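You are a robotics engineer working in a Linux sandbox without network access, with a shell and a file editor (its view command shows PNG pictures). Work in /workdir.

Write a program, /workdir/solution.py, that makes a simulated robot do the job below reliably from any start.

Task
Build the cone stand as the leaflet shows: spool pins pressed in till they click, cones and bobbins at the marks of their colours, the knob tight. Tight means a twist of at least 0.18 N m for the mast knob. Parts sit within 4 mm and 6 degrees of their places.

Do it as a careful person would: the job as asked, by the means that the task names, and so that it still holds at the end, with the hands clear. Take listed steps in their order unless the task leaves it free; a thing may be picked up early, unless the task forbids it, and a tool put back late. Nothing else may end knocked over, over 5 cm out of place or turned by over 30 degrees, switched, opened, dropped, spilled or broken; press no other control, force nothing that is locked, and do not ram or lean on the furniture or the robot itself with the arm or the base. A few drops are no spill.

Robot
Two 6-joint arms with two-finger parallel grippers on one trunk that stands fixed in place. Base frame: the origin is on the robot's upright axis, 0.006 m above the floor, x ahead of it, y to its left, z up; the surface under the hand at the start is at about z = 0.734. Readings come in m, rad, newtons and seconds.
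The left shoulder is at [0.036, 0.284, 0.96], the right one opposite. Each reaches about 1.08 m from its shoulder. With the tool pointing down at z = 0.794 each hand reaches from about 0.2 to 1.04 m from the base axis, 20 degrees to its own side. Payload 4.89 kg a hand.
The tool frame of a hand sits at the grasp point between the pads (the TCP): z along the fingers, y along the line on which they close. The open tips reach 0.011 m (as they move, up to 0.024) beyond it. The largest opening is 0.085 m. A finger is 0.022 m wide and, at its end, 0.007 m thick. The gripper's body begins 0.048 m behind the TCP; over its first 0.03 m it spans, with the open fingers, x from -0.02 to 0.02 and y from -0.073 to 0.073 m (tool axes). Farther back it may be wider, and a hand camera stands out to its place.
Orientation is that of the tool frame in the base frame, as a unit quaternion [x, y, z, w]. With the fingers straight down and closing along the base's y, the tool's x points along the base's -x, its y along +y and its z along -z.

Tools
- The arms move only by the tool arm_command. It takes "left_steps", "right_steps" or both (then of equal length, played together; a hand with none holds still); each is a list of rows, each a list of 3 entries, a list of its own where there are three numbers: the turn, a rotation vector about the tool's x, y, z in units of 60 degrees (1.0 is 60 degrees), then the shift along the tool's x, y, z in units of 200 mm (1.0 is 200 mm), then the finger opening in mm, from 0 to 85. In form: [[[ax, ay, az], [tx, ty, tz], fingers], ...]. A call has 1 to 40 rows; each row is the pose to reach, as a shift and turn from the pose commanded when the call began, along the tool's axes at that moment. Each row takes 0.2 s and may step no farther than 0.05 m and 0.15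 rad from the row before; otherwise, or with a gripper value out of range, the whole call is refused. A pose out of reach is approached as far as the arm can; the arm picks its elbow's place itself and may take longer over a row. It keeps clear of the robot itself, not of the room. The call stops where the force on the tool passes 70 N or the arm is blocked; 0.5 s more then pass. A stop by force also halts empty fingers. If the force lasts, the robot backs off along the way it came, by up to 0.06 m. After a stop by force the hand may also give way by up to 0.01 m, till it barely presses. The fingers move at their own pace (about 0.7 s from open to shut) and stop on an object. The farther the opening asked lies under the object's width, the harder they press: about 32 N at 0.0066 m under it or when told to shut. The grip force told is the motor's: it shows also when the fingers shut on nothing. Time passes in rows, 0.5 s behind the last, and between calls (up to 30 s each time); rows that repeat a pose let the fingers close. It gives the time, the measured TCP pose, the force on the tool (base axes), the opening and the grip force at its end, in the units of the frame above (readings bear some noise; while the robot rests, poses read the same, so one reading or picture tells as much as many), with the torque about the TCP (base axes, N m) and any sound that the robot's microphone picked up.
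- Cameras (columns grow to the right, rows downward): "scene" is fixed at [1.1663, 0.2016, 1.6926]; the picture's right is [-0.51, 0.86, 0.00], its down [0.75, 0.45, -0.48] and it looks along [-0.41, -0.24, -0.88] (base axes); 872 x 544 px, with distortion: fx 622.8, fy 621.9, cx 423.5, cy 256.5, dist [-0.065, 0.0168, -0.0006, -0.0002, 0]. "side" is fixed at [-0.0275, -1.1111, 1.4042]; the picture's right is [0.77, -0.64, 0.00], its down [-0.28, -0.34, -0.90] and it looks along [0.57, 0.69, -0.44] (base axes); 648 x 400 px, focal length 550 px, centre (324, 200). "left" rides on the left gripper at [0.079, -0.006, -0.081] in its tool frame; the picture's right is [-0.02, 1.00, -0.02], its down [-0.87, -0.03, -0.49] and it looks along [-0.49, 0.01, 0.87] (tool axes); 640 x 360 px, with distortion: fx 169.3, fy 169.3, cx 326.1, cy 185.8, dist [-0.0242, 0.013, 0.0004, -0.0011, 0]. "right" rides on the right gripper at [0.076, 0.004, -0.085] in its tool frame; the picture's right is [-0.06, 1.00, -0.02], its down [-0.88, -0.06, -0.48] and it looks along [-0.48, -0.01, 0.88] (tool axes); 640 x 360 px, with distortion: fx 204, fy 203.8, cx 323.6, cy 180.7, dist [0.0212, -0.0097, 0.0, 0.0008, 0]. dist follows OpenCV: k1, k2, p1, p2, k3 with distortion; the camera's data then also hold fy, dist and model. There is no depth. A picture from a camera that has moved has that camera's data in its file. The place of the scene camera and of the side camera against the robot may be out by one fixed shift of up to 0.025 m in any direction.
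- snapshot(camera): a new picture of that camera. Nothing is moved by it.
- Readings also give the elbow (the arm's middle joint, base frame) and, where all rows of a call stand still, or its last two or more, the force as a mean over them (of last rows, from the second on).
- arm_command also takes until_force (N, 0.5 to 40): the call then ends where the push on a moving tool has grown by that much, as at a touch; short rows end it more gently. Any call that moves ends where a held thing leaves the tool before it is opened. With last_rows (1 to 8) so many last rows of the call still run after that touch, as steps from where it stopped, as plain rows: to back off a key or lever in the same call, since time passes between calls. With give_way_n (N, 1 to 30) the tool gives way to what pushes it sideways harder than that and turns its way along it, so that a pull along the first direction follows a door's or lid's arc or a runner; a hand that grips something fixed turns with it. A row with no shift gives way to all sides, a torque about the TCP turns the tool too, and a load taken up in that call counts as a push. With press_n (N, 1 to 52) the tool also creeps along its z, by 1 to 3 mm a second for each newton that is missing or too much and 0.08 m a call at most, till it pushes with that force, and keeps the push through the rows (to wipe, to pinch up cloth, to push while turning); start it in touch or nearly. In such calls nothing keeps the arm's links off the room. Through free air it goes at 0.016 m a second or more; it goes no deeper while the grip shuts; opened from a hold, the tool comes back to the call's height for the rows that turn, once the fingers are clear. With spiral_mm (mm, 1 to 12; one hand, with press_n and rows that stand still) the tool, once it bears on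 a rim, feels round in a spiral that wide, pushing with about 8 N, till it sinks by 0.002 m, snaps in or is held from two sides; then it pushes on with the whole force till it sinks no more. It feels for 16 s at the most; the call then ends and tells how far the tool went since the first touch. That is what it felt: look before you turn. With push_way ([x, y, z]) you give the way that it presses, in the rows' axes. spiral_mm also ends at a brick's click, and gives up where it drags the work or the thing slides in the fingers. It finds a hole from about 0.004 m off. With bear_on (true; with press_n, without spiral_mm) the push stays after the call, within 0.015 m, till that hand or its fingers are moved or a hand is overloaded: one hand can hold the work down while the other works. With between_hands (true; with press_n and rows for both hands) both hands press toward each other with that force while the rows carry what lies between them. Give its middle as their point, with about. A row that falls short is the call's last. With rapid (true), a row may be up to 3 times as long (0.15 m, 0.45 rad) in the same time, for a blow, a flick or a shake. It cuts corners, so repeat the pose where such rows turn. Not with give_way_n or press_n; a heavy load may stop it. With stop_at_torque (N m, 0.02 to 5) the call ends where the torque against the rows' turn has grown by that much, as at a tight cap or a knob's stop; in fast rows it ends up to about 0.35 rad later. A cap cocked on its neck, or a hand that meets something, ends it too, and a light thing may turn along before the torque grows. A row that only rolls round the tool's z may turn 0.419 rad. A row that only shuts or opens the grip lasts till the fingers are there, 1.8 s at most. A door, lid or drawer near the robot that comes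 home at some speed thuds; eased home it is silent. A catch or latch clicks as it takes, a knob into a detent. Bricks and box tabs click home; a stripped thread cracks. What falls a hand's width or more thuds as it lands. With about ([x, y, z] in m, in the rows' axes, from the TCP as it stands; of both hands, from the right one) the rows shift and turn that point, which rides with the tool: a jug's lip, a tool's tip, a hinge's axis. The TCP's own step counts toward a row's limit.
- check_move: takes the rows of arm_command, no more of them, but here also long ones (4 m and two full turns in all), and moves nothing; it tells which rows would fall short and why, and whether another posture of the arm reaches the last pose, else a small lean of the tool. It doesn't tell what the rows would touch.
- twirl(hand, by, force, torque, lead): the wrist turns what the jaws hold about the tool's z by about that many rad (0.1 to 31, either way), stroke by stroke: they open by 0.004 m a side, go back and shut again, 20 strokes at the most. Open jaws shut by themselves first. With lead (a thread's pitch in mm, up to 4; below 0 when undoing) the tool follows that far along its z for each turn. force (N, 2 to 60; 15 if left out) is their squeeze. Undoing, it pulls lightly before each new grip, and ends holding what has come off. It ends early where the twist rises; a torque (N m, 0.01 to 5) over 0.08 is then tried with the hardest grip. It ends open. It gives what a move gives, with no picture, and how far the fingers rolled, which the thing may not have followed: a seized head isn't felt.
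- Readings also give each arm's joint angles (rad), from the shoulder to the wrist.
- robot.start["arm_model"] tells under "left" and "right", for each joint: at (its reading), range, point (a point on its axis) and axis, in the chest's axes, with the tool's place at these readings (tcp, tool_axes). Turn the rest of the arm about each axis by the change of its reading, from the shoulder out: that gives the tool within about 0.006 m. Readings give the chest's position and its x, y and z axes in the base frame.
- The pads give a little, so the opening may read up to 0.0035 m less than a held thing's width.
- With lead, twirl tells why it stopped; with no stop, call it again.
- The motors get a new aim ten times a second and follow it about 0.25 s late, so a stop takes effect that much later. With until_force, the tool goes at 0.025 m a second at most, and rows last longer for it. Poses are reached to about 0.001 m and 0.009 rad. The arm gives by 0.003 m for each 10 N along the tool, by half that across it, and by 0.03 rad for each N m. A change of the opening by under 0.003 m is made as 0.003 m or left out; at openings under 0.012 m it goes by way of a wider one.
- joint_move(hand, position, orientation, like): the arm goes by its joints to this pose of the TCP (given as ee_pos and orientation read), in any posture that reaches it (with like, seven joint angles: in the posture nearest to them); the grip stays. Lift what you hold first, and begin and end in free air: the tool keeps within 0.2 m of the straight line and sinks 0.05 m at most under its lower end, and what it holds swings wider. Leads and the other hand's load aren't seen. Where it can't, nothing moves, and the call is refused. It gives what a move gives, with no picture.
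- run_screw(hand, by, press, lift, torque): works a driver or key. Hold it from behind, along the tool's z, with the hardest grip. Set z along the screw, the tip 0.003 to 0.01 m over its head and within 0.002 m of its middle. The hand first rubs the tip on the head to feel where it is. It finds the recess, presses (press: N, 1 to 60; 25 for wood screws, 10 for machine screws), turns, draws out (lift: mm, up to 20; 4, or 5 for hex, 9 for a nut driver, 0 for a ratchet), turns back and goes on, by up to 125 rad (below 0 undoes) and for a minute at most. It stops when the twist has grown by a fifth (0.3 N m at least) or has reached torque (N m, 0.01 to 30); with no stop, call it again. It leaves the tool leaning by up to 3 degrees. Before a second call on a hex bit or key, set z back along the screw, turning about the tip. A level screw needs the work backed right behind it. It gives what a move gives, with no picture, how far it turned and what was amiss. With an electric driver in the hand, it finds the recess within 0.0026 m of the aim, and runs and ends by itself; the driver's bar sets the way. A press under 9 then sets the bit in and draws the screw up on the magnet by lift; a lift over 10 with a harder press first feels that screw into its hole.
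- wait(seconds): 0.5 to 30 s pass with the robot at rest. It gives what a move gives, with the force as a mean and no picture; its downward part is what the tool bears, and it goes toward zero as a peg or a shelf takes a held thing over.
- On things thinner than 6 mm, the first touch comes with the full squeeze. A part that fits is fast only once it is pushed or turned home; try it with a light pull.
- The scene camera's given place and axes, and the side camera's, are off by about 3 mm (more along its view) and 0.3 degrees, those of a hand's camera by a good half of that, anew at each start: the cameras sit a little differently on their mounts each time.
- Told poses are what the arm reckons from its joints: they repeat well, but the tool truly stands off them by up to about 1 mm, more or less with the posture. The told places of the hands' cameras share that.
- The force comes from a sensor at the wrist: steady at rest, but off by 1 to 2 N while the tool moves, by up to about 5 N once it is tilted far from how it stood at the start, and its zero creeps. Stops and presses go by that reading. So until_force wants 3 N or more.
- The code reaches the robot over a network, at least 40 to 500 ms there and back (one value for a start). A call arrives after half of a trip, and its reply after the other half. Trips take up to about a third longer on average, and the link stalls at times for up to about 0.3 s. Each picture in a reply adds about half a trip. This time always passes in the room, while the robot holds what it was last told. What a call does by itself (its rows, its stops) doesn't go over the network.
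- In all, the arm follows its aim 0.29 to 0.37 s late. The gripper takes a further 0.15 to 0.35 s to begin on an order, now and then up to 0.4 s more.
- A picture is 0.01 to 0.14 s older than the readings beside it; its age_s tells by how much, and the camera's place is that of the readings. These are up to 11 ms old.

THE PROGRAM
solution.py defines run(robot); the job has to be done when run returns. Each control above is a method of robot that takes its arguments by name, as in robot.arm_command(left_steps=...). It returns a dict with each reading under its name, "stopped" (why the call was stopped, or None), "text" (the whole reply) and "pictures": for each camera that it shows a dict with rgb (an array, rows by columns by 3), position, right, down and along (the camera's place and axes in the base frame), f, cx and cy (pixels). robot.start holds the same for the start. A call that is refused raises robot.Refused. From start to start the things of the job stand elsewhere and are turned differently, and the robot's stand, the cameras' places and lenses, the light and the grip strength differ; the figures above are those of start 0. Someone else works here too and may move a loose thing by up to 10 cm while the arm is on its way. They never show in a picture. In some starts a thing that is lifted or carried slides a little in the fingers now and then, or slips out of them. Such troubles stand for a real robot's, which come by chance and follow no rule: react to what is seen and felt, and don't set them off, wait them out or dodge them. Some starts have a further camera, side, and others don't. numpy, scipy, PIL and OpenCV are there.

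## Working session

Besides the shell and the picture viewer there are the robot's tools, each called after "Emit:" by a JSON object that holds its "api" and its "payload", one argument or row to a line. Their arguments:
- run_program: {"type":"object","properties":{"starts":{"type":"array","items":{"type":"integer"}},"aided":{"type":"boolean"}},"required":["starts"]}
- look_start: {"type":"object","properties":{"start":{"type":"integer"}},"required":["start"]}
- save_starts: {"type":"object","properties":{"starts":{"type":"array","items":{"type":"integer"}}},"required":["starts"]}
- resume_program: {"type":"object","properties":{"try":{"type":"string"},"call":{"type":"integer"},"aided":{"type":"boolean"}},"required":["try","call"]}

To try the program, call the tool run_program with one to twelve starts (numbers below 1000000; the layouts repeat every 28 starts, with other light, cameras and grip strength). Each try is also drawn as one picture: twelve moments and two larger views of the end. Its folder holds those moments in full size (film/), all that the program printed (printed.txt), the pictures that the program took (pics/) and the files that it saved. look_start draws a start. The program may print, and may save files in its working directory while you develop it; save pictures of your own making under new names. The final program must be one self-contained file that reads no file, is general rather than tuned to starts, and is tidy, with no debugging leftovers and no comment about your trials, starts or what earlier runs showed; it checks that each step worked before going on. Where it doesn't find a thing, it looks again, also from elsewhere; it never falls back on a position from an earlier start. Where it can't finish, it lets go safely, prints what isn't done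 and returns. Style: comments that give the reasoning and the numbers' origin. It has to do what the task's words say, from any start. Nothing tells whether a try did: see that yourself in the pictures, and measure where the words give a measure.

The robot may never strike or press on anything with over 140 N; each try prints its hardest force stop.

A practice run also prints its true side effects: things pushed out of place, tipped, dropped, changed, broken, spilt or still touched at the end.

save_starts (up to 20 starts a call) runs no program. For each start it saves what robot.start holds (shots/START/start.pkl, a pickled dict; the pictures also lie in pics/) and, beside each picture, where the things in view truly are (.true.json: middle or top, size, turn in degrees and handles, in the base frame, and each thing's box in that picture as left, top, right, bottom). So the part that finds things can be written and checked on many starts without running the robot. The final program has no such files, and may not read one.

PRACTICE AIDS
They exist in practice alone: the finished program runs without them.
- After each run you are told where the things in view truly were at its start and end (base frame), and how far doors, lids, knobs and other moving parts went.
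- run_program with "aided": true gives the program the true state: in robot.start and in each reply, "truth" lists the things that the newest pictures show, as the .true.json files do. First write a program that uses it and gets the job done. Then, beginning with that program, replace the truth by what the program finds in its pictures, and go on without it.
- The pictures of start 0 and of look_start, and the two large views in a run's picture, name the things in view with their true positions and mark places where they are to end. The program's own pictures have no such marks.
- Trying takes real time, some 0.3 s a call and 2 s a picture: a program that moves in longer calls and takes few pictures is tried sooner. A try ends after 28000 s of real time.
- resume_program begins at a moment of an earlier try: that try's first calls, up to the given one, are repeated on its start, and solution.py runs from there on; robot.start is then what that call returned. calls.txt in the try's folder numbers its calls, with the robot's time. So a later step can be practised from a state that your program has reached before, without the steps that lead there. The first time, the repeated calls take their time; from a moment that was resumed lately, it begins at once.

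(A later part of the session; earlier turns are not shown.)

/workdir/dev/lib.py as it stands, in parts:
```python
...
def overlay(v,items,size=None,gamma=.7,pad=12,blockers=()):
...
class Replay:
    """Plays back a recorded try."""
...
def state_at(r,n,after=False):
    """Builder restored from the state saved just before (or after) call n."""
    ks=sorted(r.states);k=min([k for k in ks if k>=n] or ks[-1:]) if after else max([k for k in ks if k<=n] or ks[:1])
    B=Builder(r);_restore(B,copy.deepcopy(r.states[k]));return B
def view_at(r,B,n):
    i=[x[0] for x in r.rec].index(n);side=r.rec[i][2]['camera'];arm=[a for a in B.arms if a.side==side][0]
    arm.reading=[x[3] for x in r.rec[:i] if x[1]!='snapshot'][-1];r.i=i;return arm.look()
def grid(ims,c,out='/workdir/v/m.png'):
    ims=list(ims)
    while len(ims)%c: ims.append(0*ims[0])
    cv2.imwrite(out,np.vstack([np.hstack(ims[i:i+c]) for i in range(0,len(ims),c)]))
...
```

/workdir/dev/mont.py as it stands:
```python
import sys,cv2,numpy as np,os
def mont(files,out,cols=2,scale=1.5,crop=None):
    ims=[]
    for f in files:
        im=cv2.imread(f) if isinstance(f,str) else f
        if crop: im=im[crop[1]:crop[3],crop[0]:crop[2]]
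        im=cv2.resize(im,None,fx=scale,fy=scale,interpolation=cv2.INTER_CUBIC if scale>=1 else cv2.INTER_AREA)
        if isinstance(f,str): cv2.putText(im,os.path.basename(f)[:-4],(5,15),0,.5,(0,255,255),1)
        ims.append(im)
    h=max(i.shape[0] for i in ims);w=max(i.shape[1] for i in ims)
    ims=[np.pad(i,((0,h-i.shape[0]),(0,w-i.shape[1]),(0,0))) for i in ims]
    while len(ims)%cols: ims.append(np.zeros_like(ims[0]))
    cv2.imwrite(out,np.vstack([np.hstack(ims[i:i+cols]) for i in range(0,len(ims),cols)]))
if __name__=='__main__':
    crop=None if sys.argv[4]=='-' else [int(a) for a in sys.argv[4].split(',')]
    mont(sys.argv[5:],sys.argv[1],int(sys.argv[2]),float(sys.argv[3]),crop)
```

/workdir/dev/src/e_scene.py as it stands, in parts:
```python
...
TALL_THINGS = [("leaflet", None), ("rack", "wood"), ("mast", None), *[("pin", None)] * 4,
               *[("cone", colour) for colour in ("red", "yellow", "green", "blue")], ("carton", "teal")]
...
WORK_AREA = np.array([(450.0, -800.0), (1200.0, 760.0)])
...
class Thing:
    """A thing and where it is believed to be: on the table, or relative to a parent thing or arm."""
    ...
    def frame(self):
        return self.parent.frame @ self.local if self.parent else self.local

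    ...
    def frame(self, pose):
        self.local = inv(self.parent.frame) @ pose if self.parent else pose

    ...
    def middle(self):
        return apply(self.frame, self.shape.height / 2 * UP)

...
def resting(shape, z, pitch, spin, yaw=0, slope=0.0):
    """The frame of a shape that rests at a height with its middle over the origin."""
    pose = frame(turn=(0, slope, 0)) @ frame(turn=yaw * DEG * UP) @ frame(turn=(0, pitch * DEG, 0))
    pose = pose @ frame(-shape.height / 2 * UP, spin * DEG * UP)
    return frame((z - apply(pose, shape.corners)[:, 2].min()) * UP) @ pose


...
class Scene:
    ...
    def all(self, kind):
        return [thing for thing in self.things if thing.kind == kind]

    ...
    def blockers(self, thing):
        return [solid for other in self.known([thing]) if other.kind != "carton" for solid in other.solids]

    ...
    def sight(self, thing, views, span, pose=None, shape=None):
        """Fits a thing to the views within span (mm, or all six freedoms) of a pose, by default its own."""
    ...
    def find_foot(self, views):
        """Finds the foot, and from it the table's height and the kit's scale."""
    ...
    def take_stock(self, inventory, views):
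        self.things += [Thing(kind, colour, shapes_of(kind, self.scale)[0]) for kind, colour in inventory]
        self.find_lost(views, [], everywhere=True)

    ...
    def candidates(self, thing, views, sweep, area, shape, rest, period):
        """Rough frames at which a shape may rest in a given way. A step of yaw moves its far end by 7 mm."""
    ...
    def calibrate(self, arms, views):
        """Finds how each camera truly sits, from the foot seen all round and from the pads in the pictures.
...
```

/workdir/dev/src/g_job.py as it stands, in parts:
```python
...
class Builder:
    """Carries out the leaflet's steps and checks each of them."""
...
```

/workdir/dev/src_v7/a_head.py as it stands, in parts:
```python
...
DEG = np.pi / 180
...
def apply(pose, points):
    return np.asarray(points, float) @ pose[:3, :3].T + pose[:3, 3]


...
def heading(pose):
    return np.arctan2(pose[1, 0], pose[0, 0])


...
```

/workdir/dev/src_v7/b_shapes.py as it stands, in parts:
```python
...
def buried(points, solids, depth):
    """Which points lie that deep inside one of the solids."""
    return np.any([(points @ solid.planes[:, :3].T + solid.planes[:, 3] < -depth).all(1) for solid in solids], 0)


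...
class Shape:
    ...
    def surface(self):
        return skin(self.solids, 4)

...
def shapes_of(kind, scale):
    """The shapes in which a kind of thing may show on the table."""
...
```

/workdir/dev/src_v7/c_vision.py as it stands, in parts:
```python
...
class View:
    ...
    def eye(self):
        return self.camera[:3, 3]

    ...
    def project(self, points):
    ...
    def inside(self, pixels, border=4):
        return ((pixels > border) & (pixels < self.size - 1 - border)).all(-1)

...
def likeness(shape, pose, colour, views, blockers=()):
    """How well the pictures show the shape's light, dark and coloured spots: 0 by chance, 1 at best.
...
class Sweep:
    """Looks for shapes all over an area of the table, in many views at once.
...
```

```bash
cd /workdir; sed -n 341,700p dev/src/g_job.py
```

```text
            scene.find_lost(self.overview(next(self.search_yaws)), scene.earlier_views, everywhere=True)
        if missing():
            raise Setback(f"the {missing()[0]} is not to be seen")
        # What is only in the way goes on being avoided where it was last seen.
        for thing in scene.things:
            if thing.lost and thing.local is not None:
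                thing.lost, thing.alarms = False, thing.alarms + 1

    def glance(self, arm):
        view = arm.look()
        self.scene.refresh(view)
        return view

    def insist_on_known(self):
        for thing in self.scene.things:
            if thing.lost and thing.local is not None:
                raise Setback(f"the {thing} is not where it was")

    # ------------------------------------------------------------ picking and placing

    def grasp(self, move):
        """Looks at the part from just above it, lowers the fingers round it by feel and shuts them."""
        arm, part, grip, planned = move.arm, move.part, move.grip, move.part.frame
        rise = headroom(part.shape, planned, move.pose, grip)
        arm.opening = min(arm.opening, grip.opening)
        self.travel(arm, raised(move.pose, rise))
        arm.fingers(grip.opening)
        view = self.glance(arm)
        # A pin is best placed by its rack.
        anchor = part.parent or part
        seen = self.scene.sight(anchor, [view], 1.2)
        anchor.lost |= seen.merit < GONE and seen.share > 0.3 and anchor.alarms < 2
        self.insist_on_known()
        if seen.merit > FOUND and seen.share > 0.3:
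            anchor.frame = seen.frame
        pose = arm.unwound(tool_pose(part.frame @ inv(planned) @ tool_frame(move.pose)))
        if arm.feel([raised(pose, rise - HOVER + 8)], pose, 7, 6):
            short = arm.pose[2] - pose[2]
            if short > 2.5:
                self.scene.miss(part, pose)
                arm.lift(rise - short)
                raise Setback(f"the fingers met something {short:.0f} mm short of the {part}")
            # A touch of the tips on the table in the last bit is no harm; they are eased off it.
            arm.feel([], raised(arm.pose, 0.8), 7, 1)
        arm.fingers(0)
        # The pads give, so the opening reads up to 3.5 mm under a held thing's width.
        if abs(arm.width - grip.width) > 4:
            width = arm.width
            self.scene.miss(part, pose)
            arm.fingers(grip.opening)
            arm.lift(rise)
            raise Setback(f"the fingers shut to {width:.0f} mm on the {part}, not to {grip.width:.0f}")
        return pose, rise

    def pick(self, move):
        arm = move.arm
        pose, rise = self.grasp(move)
        # The pads centre and square the part; along them it stays where it was.
        off = frame(apply(inv(arm.frame), pose[:3]) * (1, 0, 1), (0, arm.pose[4] - pose[4], 0))
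        move.part.attach(arm, arm.frame @ off @ inv(move.grip.frame))
        arm.held, arm.grip, self.move = move.part, move.grip, move._replace(pose=pose)
        arm.lift(rise)

    def check_grip(self, arm, view):
        """Sees whether the held part has sagged in the fingers.

        One picture can't tell a slide downward from one along the pads, so the likelier one is
        taken. Only the bar is long enough to show a swing. A bright pin shows too little; see sound_pin.
        """
        part = arm.held
        pivot = view.tool @ frame(pad_middle(arm.width))

        def sagged(values, _=None):
            return frame(-values[0] * UP) @ pivot @ frame((0, values[1], 0), (0, values[2], 0)) @ inv(pivot) @ part.frame

        still, loose = (fit(part.shape, sagged, spread, [view], self.scene.blockers(part), play=0.05)
                        for spread in ((0.3, 0.3, 1e-4), (5, 0.3, 0.08 if part.kind == "bar" else 1e-4)))
        if part.kind != "pin" and loose.score > max(still.score + 0.15, GONE) and loose.values[0] > -2:
            part.frame = sagged(loose.values)

    def place(self, arm, seat):
        part, scene = arm.held, self.scene
        holding = self.planner.holding_pose(arm, seat)
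        if holding is None:
            raise Jam(f"the {part} cannot be brought to its place as it is held")
        turned = inv(seat.frame()) @ tool_frame(holding) @ part.local
        turn = min(symmetries(part.shape, part.kind), key=lambda each: norm((each - turned)[:3, :3]))
        entry = apply(inv(turn), (0, 0, 0))
        shift = np.zeros(3)

        def aim(rise):
            goal = seat.frame(rise) @ turn @ inv(part.local)
            return shifted(arm.unwound(tool_pose(goal, apply(part.local, entry))), shift)

        self.travel(arm, aim(seat.depth + HOVER))
        view = self.glance(arm)
        self.check_grip(arm, view)
        self.insist_on_known()
        # The arm stands up to 1 mm off its told pose; a good view of the foot from here shows by how much.
        seen = scene.sight(scene.foot, [view], 0.4)
        if seat.base and seen.merit > FOUND and seen.share > 0.4:
            shift = (seen.frame @ inv(scene.foot.frame) @ seat.frame() - seat.frame())[:3, 3]
        pinning = seat.base and part.kind == "pin"
        if pinning:
            self.sound_pin(arm, aim(seat.depth))
        arm.clicked = False
        self.thread_in(arm, seat, aim)
        # From here on the seat keeps the part, even if the pads lose it.
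        arm.held = None
        if pinning and not arm.clicked:
            # Harder than this, a pin only slides through the pads.
            arm.press(aim(0)[2], 24)
        seat.fill(part)
        if pinning and arm.clicked:
            seat.clinch()
        arm.fingers(arm.grip.opening)
        arm.lift(headroom(part.shape, part.frame, arm.pose, arm.grip))
        if seat.base:
            self.confirm(seat, self.glance(arm))

    @staticmethod
    def sound_pin(arm, rim):
        """Feels how far a pin has slid in the fingers, by setting it on the boss's top 10 mm beside the hole.

        Its catch is only 11 mm under the rim, so a pin that has sagged would be taken to have missed the hole.
        """
        beside = shifted(rim, 10 * unit((arm.shoulder - rim[:3]) * (1, 1, 0)))
        if not arm.feel([raised(beside, HOVER - 6)], raised(beside, -14), 5, 1.5):
            arm.lift(14 + HOVER)
            raise Jam("the pin does not meet its boss")
        arm.held.frame = frame((rim[2] - arm.pose[2]) * UP) @ arm.held.frame
        arm.lift(6)

    @staticmethod
    def thread_in(arm, seat, aim):
        """Lowers the held part into its seat by feel; where it stops short, it hops a little aside and tries again."""
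        part, home = arm.held, aim(0)
        # Short rows keep a touch light, as the arm runs on for 0.3 s after it.
        pace = max((seat.depth + 16) / 28, 1.2)
        ahead, across = circle(1, 0, count=4)[:2] @ frame(turn=home[3] * UP)[:3, :3].T
        level, centre, dodge, pattern = np.inf, np.zeros(3), np.zeros(3), []
        stops = [aim(seat.depth + 6)]
        while arm.feel(stops, shifted(aim(-10), dodge), 5, pace):
            gap = arm.pose[2] - home[2]
            if gap < seat.threaded:
                return
            if gap < level - 4:
                # The first rim, or a lower one, as the bar meets first the mast's stud and then its tenon.
                level, centre, pattern = gap, dodge, list(search_pattern(ENTRIES[part.kind][2]))
            if not (pattern and seat.base):
                break
            stops = [shifted(aim(level + 3), dodge)]
            dodge = centre + pattern.pop(0) @ (ahead, across)
            stops.append(shifted(aim(level + 3), dodge))
        gap = arm.pose[2] - home[2]
        arm.lift(seat.depth + HOVER - gap)
        raise Jam(f"the {part} does not get home; it ends {gap:.0f} mm above its seat")

    def press_pin(self, seat):
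        """Presses a pin that rests on its catch from above, with the tips of the shut fingers."""
        top = apply(seat.frame(), seat.part.shape.height * UP)
        arm, home = thumb_pose(Relief(self.scene, [seat.part]), self.arms, top)
        self.travel(arm, raised(home, seat.proud + HOVER))
        arm.fingers(0)
        arm.clicked = False
        if arm.feel([], raised(home, -2), 5, 1.5):
            arm.press(home[2], 40)
        arm.lift(home[2] + seat.proud + HOVER - arm.pose[2])
        if not arm.clicked:
            raise seat.lose("does not click")
        seat.clinch()

    def confirm(self, seat, view):
        """Checks in a picture that a part is in its seat, and gives its height above home.

        The bright pins and mast show too little from above; the click and the feel tell for them.
        """
        seen = self.scene.sight(seat.part, [view], (0.4, 0.4, 3, 0.01, 0.005, 0.005))
        if seat.kind not in POSTS and not (seen.merit > GONE and seat.holds(seen.frame)):
            raise seat.lose("is not to be seen in its seat")
        return (seen.frame - seat.frame())[2, 3]

    def set_down(self, arm):
        """Stands the held part on a free spot of the table, or else puts it back."""
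        for spot in self.planner.free_spots(arm.held, arm.pose, arm.held.kind not in POSTS):
            if self.planner.holding_pose(arm, spot) is not None:
                return self.place(arm, spot)
        return self.put_back(arm)

    def put_back(self, arm):
        """Lowers the held part where it was taken, till it bears on something, and lets go."""
        part, pose = arm.held, self.move.pose
        self.travel(arm, raised(pose, 2 * HOVER))
        arm.feel([], raised(pose, -10), 5, 2)
        arm.held, part.lost = None, True
        part.attach(None, part.frame)
        self.scene.miss(part, pose)
        arm.fingers(arm.grip.opening)
        arm.lift(headroom(part.shape, part.frame, arm.pose, arm.grip))

    # ------------------------------------------------------------ the leaflet's steps

    def seats_for(self, kind):
        scene = self.scene

        def seat(base, offset, colour=None):
            return Seat(kind, base, frame(scene.scale * np.array(offset)), scene.scale, colour)

        pins, masts = ([each.part for each in scene.seats if each.kind == post] for post in POSTS)
        if kind == "bobbin":
            return [seat(scene.foot, (*at, PLATE_TOP), colour) for at, colour in zip(PEGS, self.marks[kind])]
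        if kind == "pin":
            return [seat(scene.foot, (*at, PLATE_TOP)) for at in BOSSES]
        if kind == "holder":
            return [seat(pin, (0, 0, BOSS_TOP - PLATE_TOP)) for pin in pins]
        if kind == "cone":
            return [seat(pin, (0, 0, BOSS_TOP + 4 - PLATE_TOP), colour) for pin, colour in zip(pins, self.marks[kind])]
        if kind == "mast":
            return [seat(scene.foot, (*SOCKET, PLATE_TOP))]
        return [seat(masts[0], (0, 0, MAST_SHOULDER + 12 * (kind == "knob")))]

    def advance(self):
        """Brings one part to its seat, or nearer to it. True once no seat is empty."""
        self.find_lost()
        for seat, part in itertools.product(self.scene.seats, self.scene.loose()):
            # What has fallen into its seat stays there. Only the fingers can tell for the faint pins and
            # mast, and for a bobbin, whose empty mark looks much like it; these are put in anew.
            if not seat.part and seat.takes(part) and seat.holds(part.frame) and part.kind not in ("bobbin", *POSTS):
                seat.fill(part)
        for seat in self.scene.seats:
            if seat.kind == "pin" and seat.part and seat.proud:
                self.press_pin(seat)
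        hands_free = not any(arm.held for arm in self.arms)
        if self.scene.suspect and hands_free:
            self.inspect()
        empty = [seat for seat in self.scene.seats if not seat.part]
        if not empty:
            return True
        if hands_free:
            self.jams = 0
            # What has left its seat is put back before the leaflet's later steps go on.
            self.pick(self.planner.choose([seat for seat in empty if seat.kind == empty[0].kind]))
        try:
            self.place(self.move.arm, self.move.seat)
        except Jam:
            # After a second jam the part is taken anew, as it or its seat may be otherwise than is believed.
            self.jams += 1
            if self.jams > 1:
                self.scene.suspect = True
                self.set_down(self.move.arm)
            raise
        return False

    def draw_foot_near(self):
        """Slides the foot by its socket where the mast would otherwise stand out of reach."""
        self.find_lost()
        move = None if self.foot_drawn else self.planner.foot_move()
        if move:
            arm, foot = move.arm, move.part
            pose, rise = self.grasp(move)
            goal = tool_pose(move.seat.frame() @ inv(foot.frame) @ tool_frame(pose))
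            goal[3] = pose[3] + wrap(goal[3] - pose[3])
            foot.frame, foot.lost, self.foot_drawn = move.seat.frame(), True, True
            arm.move(np.linspace(pose, goal, 20))
            arm.fingers(move.grip.opening)
            arm.lift(rise)
        return True

    def tighten(self):
        """Screws the knob down; True if it is felt to be tight and seen to be down on the bar."""
        scene, seat = self.scene, self.scene.seats[-1]
        relief = Relief(scene, [each.part for each in scene.seats[-3:]])
        # The pads stay 2.5 mm higher than on the table, so that they never rub on the bar.
        arm, grip, stroke = knob_stroke(relief, self.arms, grips_of("knob", scene.scale), seat.frame(2.5))
        middle = stroke[len(stroke) // 2]
        self.travel(arm, raised(middle, 20 + HOVER))
        arm.fingers(grip.opening)
        self.confirm(seat, self.glance(arm))
        self.insist_on_known()
        blocked = arm.feel([raised(middle, 25)], middle, 7, 5)
        tight = not blocked and Twister(arm, grip, stroke, seat.frame()[:3, 3]).run_down()
        arm.lift(20 + HOVER)
        seat.part.frame = seat.frame(0 if tight else seat.proud / 2)
        if self.confirm(seat, self.glance(arm)) > 3 or not tight:
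            raise Setback("the knob does not get tight")
        seat.clinch()
        return True

    @staticmethod
    def keep_at(step, tries):
        """Repeats a step till it is done; after a setback the next try begins with a new look."""
        reason = "the step does not come to an end"
        for _ in range(tries):
            try:
                if step():
                    return
            except Setback as setback:
                reason = str(setback)
                print("Setback:", reason)
        raise Setback(reason)

    def build(self):
        self.keep_at(self.survey, 3)
        for kind in ENTRIES:
            # The foot is drawn near while it is light, and once the holders are out of its way.
            if kind == "cone":
                self.keep_at(self.draw_foot_near, 3)
            # By now the first pictures are too old to show up a fallen mast or bar.
            if kind == "mast":
                self.keep_at(lambda: self.advance() and self.inspect(), 10)
            seats = self.seats_for(kind)
            self.scene.seats += seats
            self.keep_at(self.advance, 8 + 3 * len(seats))
        self.keep_at(lambda: self.advance() and self.tighten(), 8)
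        self.keep_at(lambda: self.advance() and self.inspect(), 10)

    def withdraw(self):
        """Puts back whatever is still held and takes both hands away from the table."""
        for arm in self.arms:
            if arm.held:
                self.put_back(arm)
        self.travel(self.arms[0], self.arms[0].rest)
        return True

    def undone(self):
        seats = {seat.part: seat for seat in self.scene.seats}
        parts = [thing for thing in self.scene.things if thing.kind in ENTRIES]
        if not parts:
            return ["no part placed"]
        return [f"{part} not {'driven home' if part in seats else 'placed'}"
                for part in parts if part not in seats or seats[part].proud]


def run(robot):
    builder = Builder(robot)
    for stage in (builder.build, lambda: builder.keep_at(builder.withdraw, 3)):
        try:
            stage()
        except Setback as setback:
            print("Stopped:", setback)
    print("Not done: " + ", ".join(builder.undone()) if builder.undone() else "The cone stand is built.")
```

```bash
cd /workdir; cat dev/lib.py dev/wrap.py dev/ed.py; cat dev/lg dev/sm dev/sec
```

```text
import sys,glob,pickle,time
sys.path.insert(0,'/workdir/dev')
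for _f in sorted(glob.glob('/workdir/dev/src/*.py')): exec(compile(open(_f).read(),_f,'exec'))
from mont import mont
np.set_printoptions(precision=2,suppress=True,linewidth=170)
def rawview(p,side=None):
    C=np.eye(4);C[:3,:3]=Rotation.from_matrix(np.array([p['right'],p['down'],p['along']]).T).as_matrix();C[:3,3]=np.array(p['position'])*1e3
    return View(p,C,side)
def overlay(v,items,size=None,gamma=.7,pad=12,blockers=()):
    U=[Trace(sh,lambda x,vv:T,np.zeros(1),v,blockers).pixels for sh,T in items]
    im=(255*(v.rgb[:,:,::-1]/255)**gamma).astype(np.uint8);A=np.vstack(U) if U else np.zeros((0,2))
    if size and len(A): lo=A.min(0)-pad;hi=A.max(0)+pad;k=min(np.array(size)/(hi-lo));lo=(lo+hi)/2-np.array(size)/2/k
    else: lo=np.zeros(2);k=size[0]/v.size[0] if size else 1;size=size or tuple(v.size)
    im=cv2.warpAffine(im,np.array([[k,0,-k*lo[0]],[0,k,-k*lo[1]]]),tuple(int(a) for a in size),flags=cv2.INTER_CUBIC)
    for u in (A-lo)*k:
        x,y=int(round(u[0])),int(round(u[1]))
        if k>1.5: cv2.circle(im,(x,y),1,(0,255,255),-1)
        elif 0<=x<size[0] and 0<=y<size[1]: im[y,x]=(0,0,255)
    return im
def old(s,tags=('survey',)):
    P=pickle.load(open(f'/workdir/runs/006_start{s}/pics.pkl','rb'));V=[];T=[]
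    for tag,cam,p,o,tr in P:
        if tag in tags and cam!='scene':
            V.append(View(p,told_camera(p),cam,[x.moved(told_tool(o,cam)) for x in finger_solids(o[cam+'_gripper_width']*1e3)]))
        if tag=='survey':
            for t in tr:
                if not any(u['name']==t['name'] and norm(np.array(u['centre'])-t['centre'])<.003 for u in T): T.append(t)
    return V,T
NAMES=dict(foot='foot',bar='bar',pin='pin',holder='holder',cone='thread cone',mast='mast',bobbin='bobbin')
def terr(t,T):
    d=[norm(t.middle[:2]-1e3*np.array(u['centre'][:2])) for u in T if NAMES.get(t.kind,'?') in u['name']]
    return min(d) if d else -1
def report(S,V,T):
    out=[]
    for t in S.things:
        if t.lost: out.append(f'{t}:LOST');continue
        b=S.blockers(t);sc=fit(t.shape,lambda x,v:nudged(t.frame,x),(.01,.01),V,b,0).score if len(t.shape.lines) else 0
        out.append('%s %d/%d:%.0f'%(t.kind[:3],sc*100,100*likeness(t.shape,t.frame,t.colour,V,b),terr(t,T)))
    return ' '.join(out).replace('/100','').replace(':-1','')
import os,re
class Done(BaseException): pass
class Replay:
    """Plays back a recorded try."""
    class Refused(Exception): pass
    def __init__(s,d):
        s.d=d=glob.glob(f'/workdir/runs/{d}')[0];R=pickle.load(open(d+'/rec.pkl','rb'));s.start=R['start'];s.rec=R['rec'];s.states=R['states'];s.i=0
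        files=[f for f in sorted(glob.glob(d+'/pics/*.png'),key=lambda f:int(os.path.basename(f).split('_')[0])) if not os.path.basename(f).startswith('000')]
        s.files=dict(zip([r[0] for r in s.rec if r[1]=='snapshot'],files))
    def reply(s,i):
        n,name,kw,o=s.rec[i]
        if name=='snapshot':
            o={**o,'pictures':{c:{**p,'rgb':cv2.imread(s.files[n])[:,:,::-1].copy()} for c,p in o['pictures'].items()}}
        return o
    def __getattr__(s,name):
        def call(**kw):
            if s.i>=len(s.rec): raise Done()
            if name=='snapshot':
                while s.i<len(s.rec) and s.rec[s.i][1]!=name: s.i+=1
                if s.i>=len(s.rec): raise Done()
            elif s.rec[s.i][1]=='snapshot':
                j=s.i
                while s.rec[j][1]=='snapshot': j-=1
                return s.reply(j)
            s.i+=1;return s.reply(s.i-1)
        return call
_w=open('/workdir/dev/wrap.py').read();exec(_w[_w.index('def _state'):_w.index('_STATES = {}')])
def state_at(r,n,after=False):
    """Builder restored from the state saved just before (or after) call n."""
    ks=sorted(r.states);k=min([k for k in ks if k>=n] or ks[-1:]) if after else max([k for k in ks if k<=n] or ks[:1])
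    B=Builder(r);_restore(B,copy.deepcopy(r.states[k]));return B
def view_at(r,B,n):
    i=[x[0] for x in r.rec].index(n);side=r.rec[i][2]['camera'];arm=[a for a in B.arms if a.side==side][0]
    arm.reading=[x[3] for x in r.rec[:i] if x[1]!='snapshot'][-1];r.i=i;return arm.look()
def grid(ims,c,out='/workdir/v/m.png'):
    ims=list(ims)
    while len(ims)%c: ims.append(0*ims[0])
    cv2.imwrite(out,np.vstack([np.hstack(ims[i:i+c]) for i in range(0,len(ims),c)]))
def first_truth(r,upto=30):
    T=[]
    for n,name,kw,o in r.rec[:upto]:
        for t in o.get('truth') or []:
            if not any(u['name']==t['name'] and norm(np.array(u['centre'])-t['centre'])<.003 for u in T): T.append(t)
    return T
def drop_cases(pattern):
    """(run, call of the slip, kind, truth or None, extra overview calls, close calls)"""
    out=[]
    for d in sorted(glob.glob('/workdir/runs/'+pattern)):
        d=os.path.basename(d);L=open(f'/workdir/runs/{d}/log.txt').read();r=Replay(d)
        for m in re.finditer(r'\[(\d+) \d+s\] SETBACK the (.*) slipped.*\n(.*)',L):
            n=int(m[1]);kind=m[2].split()[-1];ns=[k for k in r.files if k>n];extra=ns[:12] if 'EXTRA' in m[3] else [];close=ns[len(extra):len(extra)+3]
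            k=max(k for k in r.states if k<n);sel=lambda i:[u for u in r.rec[i][3].get('truth') or [] if NAMES.get(kind,'?') in u['name']]
            new=[u for u in sel(close[0]-1) if all(norm(np.array(u['centre'])-w['centre'])>.0015 for w in sel(k-1))] if close else []
            later=[u for u in sel(close[-1]-1)] if new else []
            drift=min(norm(np.array(u['centre'])-new[0]['centre']) for u in later)*1e3 if new else 0
            out.append(dict(run=d,n=n,name=m[2],kind=kind,truth=new[0] if new else None,extra=extra,close=close,state=k,drift=drift))
    return out
def drop_scene(c):
    """Builder as it was right after the slip."""
    r=Replay(c['run']);B=state_at(r,c['state']);S=B.scene;kw,o=r.rec[c['n']-1][2:];sd='left' if 'left_steps' in kw else 'right'
    g=[x[3] for x in r.rec[c['state']:c['n']] if x[1]!='snapshot' and x[3][sd+'_grasp_force']>10][0]
    part=min([t for t in S.loose() if str(t)==c['name']],key=lambda t:norm(t.middle[:2]-1e3*np.array(g[sd+'_ee_pos'][:2])))
    part.former=part.frame
    part.attach(None,told_tool(o,sd)@inv(told_tool(g,sd))@part.frame);part.airborne=part.lost=True
    S.earlier_views=[view_at(r,B,n) for n in sorted(r.files)[:12]]
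    return r,B,part


# ======== development wrapper (not part of the final program)
import pickle, time, os, traceback, resource
np.set_printoptions(precision=2, suppress=True, linewidth=200)
_LOG = None; _N = [0]; _REC = []; _T = [0.0]; _TRUTH = [[]]
def _log(*a):
    if _LOG: print('[%d %.0fs]' % (_N[0], _T[0]), *a, file=_LOG, flush=True)
class _Robot:
    def __init__(s, r): s.r = r; s.start = r.start; s.Refused = r.Refused
    def __getattr__(s, name):
        def call(**kw):
            _N[0] += 1; o = getattr(s.r, name)(**kw); _T[0] = o.get('time_s', _T[0]); _TRUTH[0] = o.get('truth') or _TRUTH[0]
            _REC.append((_N[0], name, kw, {**o, 'pictures': {c: {k: v for k, v in p.items() if k != 'rgb'} for c, p in o['pictures'].items()}}))
            opt = {k: v for k, v in kw.items() if 'steps' not in k}
            if name != 'snapshot' and (opt or o['stopped'] or o.get('heard')):
                sd = 'left' if 'left_steps' in kw else 'right'
                _log('  cmd', opt, (o['stopped'] or '-')[-110:][:45], o.get('heard') or '', 'z', o[sd + '_ee_pos'][2], 'F', o[sd + '_force'], 'Tz', o[sd + '_torque'][2], 'w', o[sd + '_gripper_width'])
            return o
        return call
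_NAMES = dict(foot='foot', bar='bar', pin='pin', holder='holder', cone='thread cone', mast='mast', bobbin='bobbin', knob='knob')
def _terr(t, pose=None):
    m = apply(t.frame if pose is None else pose, t.shape.height / 2 * UP)
    d = [(m - 1e3 * np.array(u['centre']), u['tilt']) for u in _TRUTH[0] if _NAMES.get(t.kind, '?') in u['name']]
    if not d: return ''
    e, tl = min(d, key=lambda e: norm(e[0])); return 'ERR %s tilt %s' % (e.round(1), tl)
def _hook(cls, name, after=None, before=None):
    f = getattr(cls, name)
    def g(*a, **k):
        c = before(*a, **k) if before else None
        r = f(*a, **k)
        if after: after(r, c, *a, **k)
        return r
    setattr(cls, name, staticmethod(g) if isinstance(vars(cls).get(name), staticmethod) else g)
_fit = fit; _FITS = []
def fit(*a, **k):
    m = _fit(*a, **k); _FITS.append(m); del _FITS[:-6]; return m
_SEEN = []
def _ms(m): return '%s s%.2f sh%.2f' % (m.values, m.score, m.share)
_hook(Scene, 'sight', lambda r, c, s, t, *a, **k: _SEEN.append((t, r, None if t.local is None else r.frame[:3, 3] - t.frame[:3, 3])))
def _clear(*a, **k): _SEEN.clear()
_hook(Scene, 'refresh', lambda r, c, s, v: _log('  refresh', *['%s %d/%d/%.1f' % (t.kind[:3], 100 * x.merit, 100 * x.share, norm(d)) for t, x, d in _SEEN if x.share > .2], 'foot', _terr(s.foot), *['MISSED %s' % t for t in s.things if t.lost and t.local is not None]), _clear)
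_audit = Scene.audit
def _a(s, v):
    _clear()
    try: _audit(s, v)
    finally: _log('AUDIT', *['%s %d/%.1f' % (t.kind[:3], 100 * x.merit, x.share) for t, x, d in _SEEN])
Scene.audit = _a
def _all(r, c, s, *a, **k): _log('things', *['%s %s;' % (t, 'LOST' if t.lost else _terr(t)[4:] or t.frame[:3, 3].round()) for t in s.things if c is None or t in c], 'cpu %.0f' % time.process_time())
_hook(Scene, 'find_lost', _all, lambda s, *a, **k: [t for t in s.things if t.lost])
def _cal(r, c, s, arms, v):
    _log('CAL table %.1f scale %.4f' % (s.table, s.scale), *[(a.camera_error[:3, 3], 1e3 * Rotation.from_matrix(a.camera_error[:3, :3]).as_rotvec(), a.pad_error[:3, 3]) for a in arms]); _all(r, None, s)
_hook(Scene, 'calibrate', _cal)
def _state(b):
    T = b.scene.things; ix = lambda t: T.index(t) if t in T else None
    return dict(scene={k: v for k, v in vars(b.scene).items() if k not in ('things', 'foot', 'seats', 'earlier_views')},
        b={k: v for k, v in vars(b).items() if k not in ('arms', 'scene', 'planner', 'move')}, ground=b.planner.ground,
        things=[{**vars(t), 'parent': ix(t.parent), 'shape': shapes_of(t.kind, b.scene.scale).index(t.shape)} for t in T],
        seats=[{**vars(s), 'base': ix(s.base), 'part': ix(s.part)} for s in b.scene.seats],
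        arms=[dict(pad_error=a.pad_error, camera_error=a.camera_error, opening=a.opening, reading={**a.reading, 'pictures': {}}) for a in b.arms])
def _restore(b, d):
    vars(b.scene).update(d['scene']); b.scene.failures = np.pad(b.scene.failures, ((0, 0), (0, 6 - b.scene.failures.shape[1]))); vars(b).update(d['b']); T = b.scene.things = [Thing.__new__(Thing) for _ in d['things']]; b.scene.foot = T[0]; g = lambda i: None if i is None else T[i]
    for t, e in zip(T, d['things']): vars(t).update({'alarms': 0, 'airborne': False, **e}, parent=g(e['parent']), shape=shapes_of(e['kind'], b.scene.scale)[e['shape']])
    b.scene.seats = [Seat.__new__(Seat) for _ in d['seats']]
    for s, e in zip(b.scene.seats, d['seats']): vars(s).update(e, base=g(e['base']), part=g(e['part']))
    for a, e in zip(b.arms, d['arms']): vars(a).update(e)
    b.planner = Planner.__new__(Planner); vars(b.planner).update(scene=b.scene, arms=b.arms, ground=d.get('ground'))
_STATES = {}
_B = [None]
_hook(Builder, '__init__', lambda r, c, b, *a: _B.__setitem__(0, b))
def _keep(*a, **k):
    if not any(arm.held for arm in _B[0].arms): _STATES[_N[0]] = copy.deepcopy(_state(_B[0]))
def _mv(m, *a):
    if m: _log('MOVE %s %s cost %.1f yaw %.0f lean %.0f grip %s -> %s %s cpu %.0f' % (m.arm.side, m.part, m.cost, m.pose[3] / DEG, m.pose[4] / DEG, m.grip.frame[:3, 3].round(), m.seat.base, m.seat.frame()[:3, 3].round(), time.process_time()))
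_hook(Planner, 'choose', _mv, _keep)
_hook(Planner, 'foot_move', _mv, _keep)
_hook(Builder, 'tighten', lambda r, *a: _log('TIGHT', r), _keep)
_hook(Builder, 'pick', lambda r, c, b, m: _log('  picked w %.1f of %.1f merit %.2f' % (m.arm.width, m.grip.width, _SEEN[-1][1].merit), _terr(m.part, _SEEN[-1][1].frame)))
_hook(Builder, 'check_grip', lambda r, c, b, a, v: _log('  grip', *map(_ms, _FITS[-2:]), _terr(a.held)))
_hook(Builder, 'thread_in', lambda r, c, a, s, aim: _log('  THREAD %s calls %d gap %.1f' % (s.kind, _N[0] - c, a.pose[2] - aim(0)[2])), lambda *a: _N[0])
_hook(Builder, 'sound_pin', lambda r, c, a, rim: _log('  SOUND', (a.held.local - c)[:3, 3]), lambda a, rim: a.held.local.copy())
_hook(Builder, 'press_pin', lambda r, c, b, s: _log('  THUMB ok'), lambda b, s: _log('  THUMB', _terr(s.part)))
_TW = []
_hook(Twister, 'gauge', lambda r, c, t: _log('GAUGE', t.arm.side, t.stroke[0], t.stroke[-1], t.idle(np.linspace(t.first, t.last, 6))))
_hook(Twister, 'twist', lambda r, c, t: _TW.append(('o' if t.arm.opening else '') + '%d' % round(100 * r)))
_hook(Twister, 'turn', lambda r, c, t: _TW.append('(%.1f)|' % (t.first - t.arm.pose[3])))
_hook(Twister, 'run_down', lambda r, c, t: (_log('TWISTS', *_TW), _TW.clear()))
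_hook(Builder, 'confirm', lambda r, c, b, s, v: _log('  confirm', s.part, *['m%.2f sh%.2f %s t%.1f' % (x.merit, x.share, d, tilt(x.frame) / DEG) for t, x, d in _SEEN], _terr(s.part)), _clear)
_init = Setback.__init__
Setback.__init__ = lambda s, *a: (_init(s, *a), _log('SETBACK', *a))[0]
_run = run
def run(robot):
    global _LOG
    _LOG = open('log.txt', 'w'); t0 = time.time(); _log(os.getcwd(), os.cpu_count(), os.path.exists('/workdir/dev'))
    try: _run(_Robot(robot))
    except Exception: print(traceback.format_exc()[-900:]); _log(traceback.format_exc())
    finally:
        _log('END cpu %.0f real %.0f rss %d' % (time.process_time(), time.time() - t0, resource.getrusage(0).ru_maxrss / 1e3))
        pickle.dump(dict(start=robot.start, rec=_REC, states=_STATES), open('rec.pkl', 'wb'))
def sub(p,a,b):
    p='/workdir/dev/'+p;s=open(p).read();assert s.count(a)==1,(p,a,s.count(a));open(p,'w').write(s.replace(a,b))
def between(p,a,b,new):
    p='/workdir/dev/'+p;s=open(p).read();i=s.index(a);j=s.index(b,i) if b else len(s);open(p,'w').write(s[:i]+new+s[j:])
A,B,C,D,E,F,G=['src/'+n+'.py' for n in 'a_head b_shapes c_vision d_body e_scene f_plan g_job'.split()]
#!/bin/bash
# lg run  -> compact log
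cat /workdir/runs/$1/log.txt | sed "s/ as at a touch//; s/until_force/uf/; s/stop_at_torque/sat/; s/l changed by as much as was asked; the comman/TOUCH/"
#!/bin/bash
# sm RUNNO -> summary of each try of a run
for d in /workdir/runs/$1_*; do b=$(basename $d); echo "== $b"; /workdir/dev/lg $b | grep -e SETBACK -e Traceback -e Error -e END -e TIGHT -e TWISTS -e THUMB -e thud -e crack -e 'THREAD.*calls [3-9]' -e 'THREAD.*calls [0-9][0-9]' -e '-> None' | cut -c1-150; done
#!/bin/bash
# sec RUN FROM TO [width] [all]: log lines between two calls
awk -v a=$2 -v b=$3 '{n=substr($1,2)+0} n>=a && n<=b' /workdir/runs/$1/log.txt | grep -v -e "${5:-cmd}" | sed 's/  */ /g; s/ cpu [0-9]*//; s/refresh.*MISSED/MISSED/' | grep -v refresh | cut -c1-${4:-150}
```

```bash
cd /workdir; export OMP_NUM_THREADS=1; cp -r dev/src dev/src_v8; cat > /tmp/t188.py <<'EOF'
exec(open('/workdir/dev/lib.py').read())
r=Replay('022_start188')
B=Builder(r)
ns=sorted(r.files)
wide=[view_at(r,B,n) for n in ns[:12]]
S=B.scene
S.find_foot(wide); S.take_stock(TALL_THINGS,wide)
for t in S.things: print(t, t.lost, None if t.local is None else (t.frame[:3,3].round(), round(heading(t.frame)/DEG)))
close=[view_at(r,B,n) for n in ns[12:22]]
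S.calibrate(B.arms,wide+close)
t=Thing('holder',None,shapes_of('holder',S.scale)[0]); sh=t.shape
sw=Sweep(wide); rest=resting(sh,S.table,0,0); bl=S.blockers(t)
for p in sw.candidates(WORK_AREA,sh,None,rest,np.array([0.]),20):
    print(p[:3,3].round(), 'ov %.2f like %.2f'%(buried(apply(p,sh.surface[::3]),bl,3).mean(), likeness(sh,p,None,wide,bl)), 'merit %.2f %.1f'%S.sight(t,wide,3,p)[:2])
L=S.all('leaflet')[0]; print(L.frame, apply(inv(L.frame),(1014,-330,S.table)))
EOF
python /tmp/t188.py; head -c 1500 runs/022_start188/log.txt
```

```text
foot False (array([806., -87., 742.]), -108)
leaflet False (array([982., -60., 742.]), -10)
rack False (array([ 825., -415.,  742.]), 83)
mast False (array([ 815., -499.,  747.]), 93)
pin False (array([ 825., -410.,  747.]), 83)
pin False (array([ 830., -369.,  747.]), 83)
pin False (array([ 835., -328.,  747.]), 83)
pin False (array([ 820., -451.,  747.]), 83)
red cone False (array([828., 142., 742.]), 0)
yellow cone False (array([682., 198., 742.]), 0)
green cone False (array([917., 119., 742.]), 0)
blue cone False (array([777., 225., 742.]), 0)
carton False (array([1176.,  422.,  742.]), 0)
[ 580. -354.  745.] ov 0.00 like 0.64 merit 0.86 6.0
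[ 744. -404.  745.] ov 0.00 like 0.53 merit 0.82 8.5
[ 876. -598.  745.] ov 0.00 like 0.41 merit 0.78 5.9
[748. 108. 745.] ov 0.00 like 0.00 merit 0.14 8.8
[1096. -666.  745.] ov 0.00 like 0.04 merit 0.05 6.9
[ 764. -200.  745.] ov 0.32 like 0.17 merit 0.30 3.9
[ 470. -524.  745.] ov 0.00 like -0.01 merit 0.07 2.5
[1108. -668.  745.] ov 0.00 like 0.02 merit 0.03 7.0
[838.  30. 745.] ov 0.32 like 0.20 merit 0.37 3.1
[1088. -636.  745.] ov 0.00 like 0.04 merit 0.00 7.2
[736. 328. 745.] ov 0.00 like 0.06 merit 0.13 6.5
[812. -48. 745.] ov 0.33 like 0.18 merit 0.34 3.4
[868. -98. 745.] ov 0.31 like 0.03 merit 0.27 1.0
[ 790. -124.  745.] ov 0.31 like 0.14 merit 0.31 4.0
[1158. -742.  745.] ov 0.00 like 0.01 merit 0.00 5.5
[1108. -652.  745.] ov 0.00 like 0.03 merit 0.07 7.0
[1160. -728.  745.] ov 0.00 like -0.01 merit 0.00 5.8
[660. -78. 745.] ov 0.00 like 0.00 merit 0.01 10.3
[634. -30. 745.] ov 0.00 like 0.03 merit 0.03 8.8
[630. -20. 745.] ov 0.00 like 0.02 merit 0.04 8.3
[[  0.98   0.18   0.   980.79]
 [ -0.18   0.98   0.   -61.77]
 [  0.    -0.     1.   745.27]
 [  0.     0.     0.     1.  ]] [  81.07 -257.83   -0.18]
[0 0s] /workdir/runs/022_start188 2 True
[26 37s] things leaflet [982. -60. 742.]; rack [ 825. -415.  742.]; mast [ 1.6 -1.2 -2.7] tilt 0; pin [ 1.5  0.2 -3. ] tilt 0; pin [ 1.1  0.  -3. ] tilt 0; pin [ 1.  -0.1 -3. ] tilt 0; pin [ -3.5 -41.   -3. ] tilt 0; red cone [ 1.   1.7 -3.3] tilt 0; yellow cone [ 0.1  1.4 -3.3] tilt 0; green cone [ 0.4  1.4 -3.3] tilt 0; blue cone [ 0.5  0.7 -3.3] tilt 0; carton [1176.  422.  742.]; cpu 59
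[51 123s] CAL table 745.1 scale 1.0271 (array([-0.82, -0.06, -3.06]), array([-0.07, -1.16,  3.31]), array([ 0.65, -0.34,  0.37])) (array([ 0.64,  1.91, -0.04]), array([1.56, 1.54, 1.8 ]), array([0.44, 0.01, 0.39]))
[51 123s] things foot [-0.4 -0.5 -0.3] tilt 0; leaflet [981. -62. 745.]; rack [ 823. -415.  745.]; mast [ 0.1 -0.7 -0. ] tilt 0; pin [ 0.   0.4 -0.1] tilt 0; pin [-0.3  0.1 -0.1] tilt 0; pin [-0.4 -0.2 -0.1] tilt 0; pin [ -5.  -40.6  -0.1] tilt 0; red cone [-0.2  0.2 -0.5] tilt 0; yellow cone [-0.7  0.2 -0.5] tilt 0; green cone [-0.  -0.4 -0.5] tilt 0; blue cone [-0.4 -0.4 -0.5] tilt 0; carton [1176.  422.  745.]; cpu 63
[51 123s] things bar [-0.4 -0.6 -0.1] tilt 0; cradle [808. 336. 745.]; holder [-0.4  0.2 -0.9] tilt 0; holder [ 0.2 -0.4 -0.9] tilt 0; holder [-0.2 -0.1 -0.9] tilt 0; holder [ 59.6 504.3   8.4] tilt 0; knob [745. 107. 745.]; purple bobbin [ 0.2 -0.2 -0.7] tilt 0; pink bobbin [-0.5 -0.7 -0.7] tilt 0; cpu 130
[51 123s] MISCHIEF purple bobbin cost 1.3 lean 42 [660. -94. 756.]
[55 165s]   refresh foo 64/77/0.5 con 71/72/0.3 k<string>:46: DeprecationWarning: Pickle, copy, and deepcopy support will be removed from itertools in Python 3.14.
```

```bash
cd /workdir; export OMP_NUM_THREADS=1; nproc; free -g | head -2; sed -n '/^    def candidates(self, area/,$p' dev/src/c_vision.py | head -12; cat >> /tmp/t188.py <<'EOF'
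pickle.dump((S.scale,S.table,[(t.kind,t.frame) for t in S.things],[v.camera for v in wide]),open('/tmp/s188.pkl','wb'))
P=frame((1014,-330,S.table))
for v in wide:
    s=S.sight(t,[v],1,P); print(v.side,v.eye.round(),'inside',v.inside(v.project(P[None,:3,3])),'merit %.2f share %.2f'%s[:2],'like %.2f'%likeness(sh,P,None,[v],bl))
ims=[overlay(v,[(sh,P)],(300,220),pad=25) for v in wide]
grid(ims,4)
EOF
python /tmp/t188.py 2>&1 | tail -12
```

```text
1
               total        used        free      shared  buff/cache   available
Mem:               3           0           3           0           0           3
    def candidates(self, area, shape, colour, rest, yaws, count):
        """The likeliest frames in an area (low and high corner) for a shape that lies as the frame rest does."""
        counts = [fft.next_fast_len(int(span / self.CELL / 2) + 1) for span in area[1] - area[0]]
        # Projecting every second cell is enough; the pixels in between are interpolated.
        grid = area[0] + self.CELL * (2 * np.dstack(np.meshgrid(*map(np.arange, counts), indexing="ij")) + 0.5)
        eye = apply(inv(rest), rest[:3, 3] + (-50, -50, 1000))
        lines = shape.edges(eye)
        spots = shape.spots[~hidden(shape.spots[:, :3], eye, shape.solids if len(lines) else [], -0.3)]
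        points = apply(rest, np.vstack([lines[:, :3], spots[:, :3]]))
        turns = np.array([frame(turn=yaw * UP)[:3, :3].T for yaw in yaws])
        terms = np.zeros((len(yaws), len(points), 8))
        terms[:, :len(lines), :6] = squares(lines[:, 3:] @ rest[:3, :3].T @ turns) / max(len(lines), 1)
left [ 491.  396. 1104.] inside [ True] merit 0.57 share 0.42 like 0.12
left [ 642.  396. 1104.] inside [ True] merit 0.76 share 0.19 like 0.25
left [ 782.  397. 1105.] inside [ True] merit 0.10 share 0.00 like 0.25
left [ 783.  105. 1105.] inside [ True] merit 0.73 share 0.37 like 0.45
left [ 642.  106. 1103.] inside [ True] merit 0.62 share 0.51 like 0.22
left [ 492.  106. 1104.] inside [ True] merit 0.10 share 0.00 like 0.25
right [ 495. -544. 1102.] inside [ True] merit 0.41 share 1.00 like 0.08
right [ 644. -543. 1102.] inside [ True] merit 0.64 share 0.10 like 0.25
right [ 784. -543. 1103.] inside [ True] merit 0.72 share 0.74 like 0.32
right [ 784. -203. 1103.] inside [ True] merit 0.72 share 0.91 like 0.39
right [ 644. -203. 1101.] inside [ True] merit 0.71 share 1.00 like 0.28
right [ 494. -203. 1102.] inside [ True] merit 0.48 share 1.00 like 0.10
```

View /workdir/v/m.png

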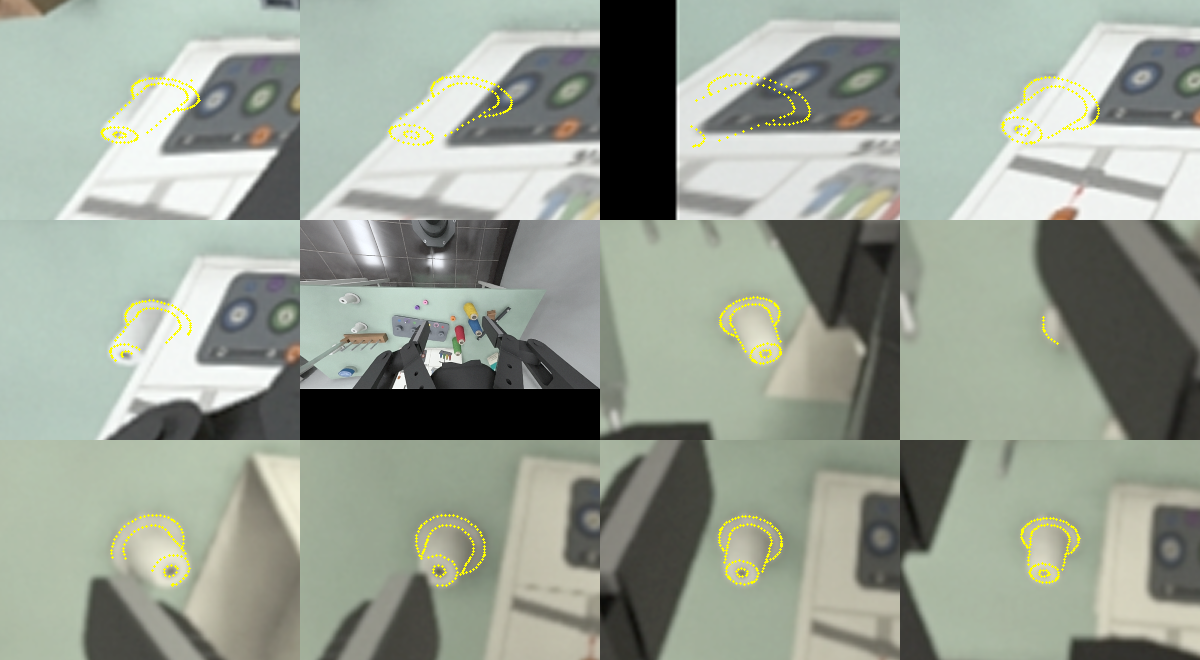

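```bash
cd /workdir; export OMP_NUM_THREADS=1; ls runs | grep -e '^01[689]' -e '^02' | tr '\n' ' '; cat > dev/ranks.py <<'EOF'
exec(open('/workdir/dev/lib.py').read())
import warnings; warnings.simplefilter('ignore')
def load(d):
    r=Replay(d);k=min(r.states);B=state_at(r,k);ns=sorted(r.files)
    wide=[view_at(r,B,n) for n in ns[:12]];return r,B,wide
if __name__=='__main__':
  for d in sorted(os.path.basename(x) for p in sys.argv[1:] for x in glob.glob('/workdir/runs/'+p)):
    r,B,wide=load(d);S=B.scene;sw=Sweep(wide);out=[]
    if d=='022_start188': S.all('holder')[3].frame=frame((1014,-330,S.table))
    for kind,colour in [('holder',None),('knob','orange'),('bobbin','pink'),('bobbin','purple')]:
        T=[t for t in S.all(kind) if t.colour==colour];sh=T[0].shape
        C=np.array(sw.candidates(WORK_AREA,sh,colour,resting(sh,S.table,0,0),np.array([0.]),200))[:,:2,3]
        out.append(kind[:3]+' '+' '.join(str(min(np.flatnonzero(norm(C-t.middle[:2],axis=1)<6),default=999)) for t in T))
    print(d,'|'.join(out),flush=True)
EOF
time python dev/ranks.py '022_*' '020_*' '019_*' '018_*' '016_*'
```

```text
016_start120 016_start121 016_start122 016_start123 016_start124 016_start125 016_start126 016_start127 016_start128 016_start129 018_start158 018_start159 018_start160 018_start161 018_start162 018_start163 018_start164 018_start165 018_start166 018_start171 019_start166 019_start167 019_start168 019_start169 019_start170 019_start172 019_start173 019_start174 019_start175 019_start176 020_start177 020_start178 020_start179 020_start180 020_start181 020_start182 020_start183 020_start184 020_start185 020_start186 021_start186 022_start187 022_start188 022_start189 022_start190 022_start191 016_start120 hol 0 1 3 2|kno 0|bob 0|bob 0
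016_start121 hol 0 2 1 3|kno 0|bob 0|bob 0
016_start122 hol 0 1 2 3|kno 0|bob 0|bob 0
016_start123 hol 0 1 2 3|kno 0|bob 0|bob 0
016_start124 hol 1 0 2 3|kno 0|bob 0|bob 0
016_start125 hol 1 0 2 3|kno 0|bob 0|bob 0
016_start126 hol 1 0 2 3|kno 0|bob 0|bob 0
016_start127 hol 0 2 1 3|kno 0|bob 0|bob 0
016_start128 hol 2 0 1 3|kno 0|bob 0|bob 0
016_start129 hol 1 0 3 2|kno 0|bob 0|bob 0
018_start158 hol 2 0 1 3|kno 0|bob 0|bob 0
018_start159 hol 2 0 1 3|kno 0|bob 0|bob 0
018_start160 hol 0 2 3 1|kno 0|bob 0|bob 0
018_start161 hol 0 3 1 2|kno 0|bob 0|bob 0
018_start162 hol 0 1 2 3|kno 0|bob 0|bob 0
018_start163 hol 2 0 1 3|kno 0|bob 0|bob 0
018_start164 hol 0 1 2 3|kno 0|bob 0|bob 0
018_start165 hol 0 2 1 3|kno 0|bob 1|bob 0
018_start166 hol 0 1 2 3|kno 0|bob 0|bob 0
018_start171 hol 0 1 2 3|kno 0|bob 0|bob 0
019_start166 hol 0 1 2 3|kno 0|bob 0|bob 0
019_start167 hol 0 1 2 3|kno 0|bob 0|bob 0
019_start168 hol 1 0 2 3|kno 0|bob 0|bob 0
019_start169 hol 0 1 3 2|kno 0|bob 0|bob 0
019_start170 hol 0 2 1 3|kno 0|bob 0|bob 0
019_start172 hol 0 2 1 3|kno 0|bob 0|bob 0
019_start173 hol 0 1 2 3|kno 0|bob 0|bob 0
019_start174 hol 1 2 0 3|kno 0|bob 0|bob 0
019_start175 hol 0 1 2 3|kno 0|bob 0|bob 0
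019_start176 hol 1 0 2 3|kno 0|bob 0|bob 0
020_start177 hol 2 3 0 1|kno 0|bob 0|bob 0
020_start178 hol 0 1 3 2|kno 0|bob 0|bob 0
020_start179 hol 0 1 2 3|kno 0|bob 0|bob 0
020_start180 hol 0 1 3 2|kno 0|bob 0|bob 0
020_start181 hol 1 0 2 3|kno 0|bob 0|bob 0
020_start182 hol 1 2 0 3|kno 0|bob 0|bob 0
020_start183 hol 0 2 1 3|kno 0|bob 0|bob 0
020_start184 hol 0 1 2 3|kno 0|bob 0|bob 0
020_start185 hol 0 1 2 3|kno 0|bob 0|bob 0
020_start186 hol 1 0 2 3|kno 0|bob 0|bob 0
022_start187 hol 0 1 2 3|kno 0|bob 999|bob 999
022_start188 hol 0 1 2 25|kno 0|bob 999|bob 999
022_start189 hol 0 1 2 3|kno 0|bob 0|bob 999
022_start190 hol 0 1 3 2|kno 0|bob 0|bob 999
022_start191 hol 3 0 2 1|kno 0|bob 999|bob 0
real	2m24.709s
user	2m36.911s
sys	0m6.576s
```

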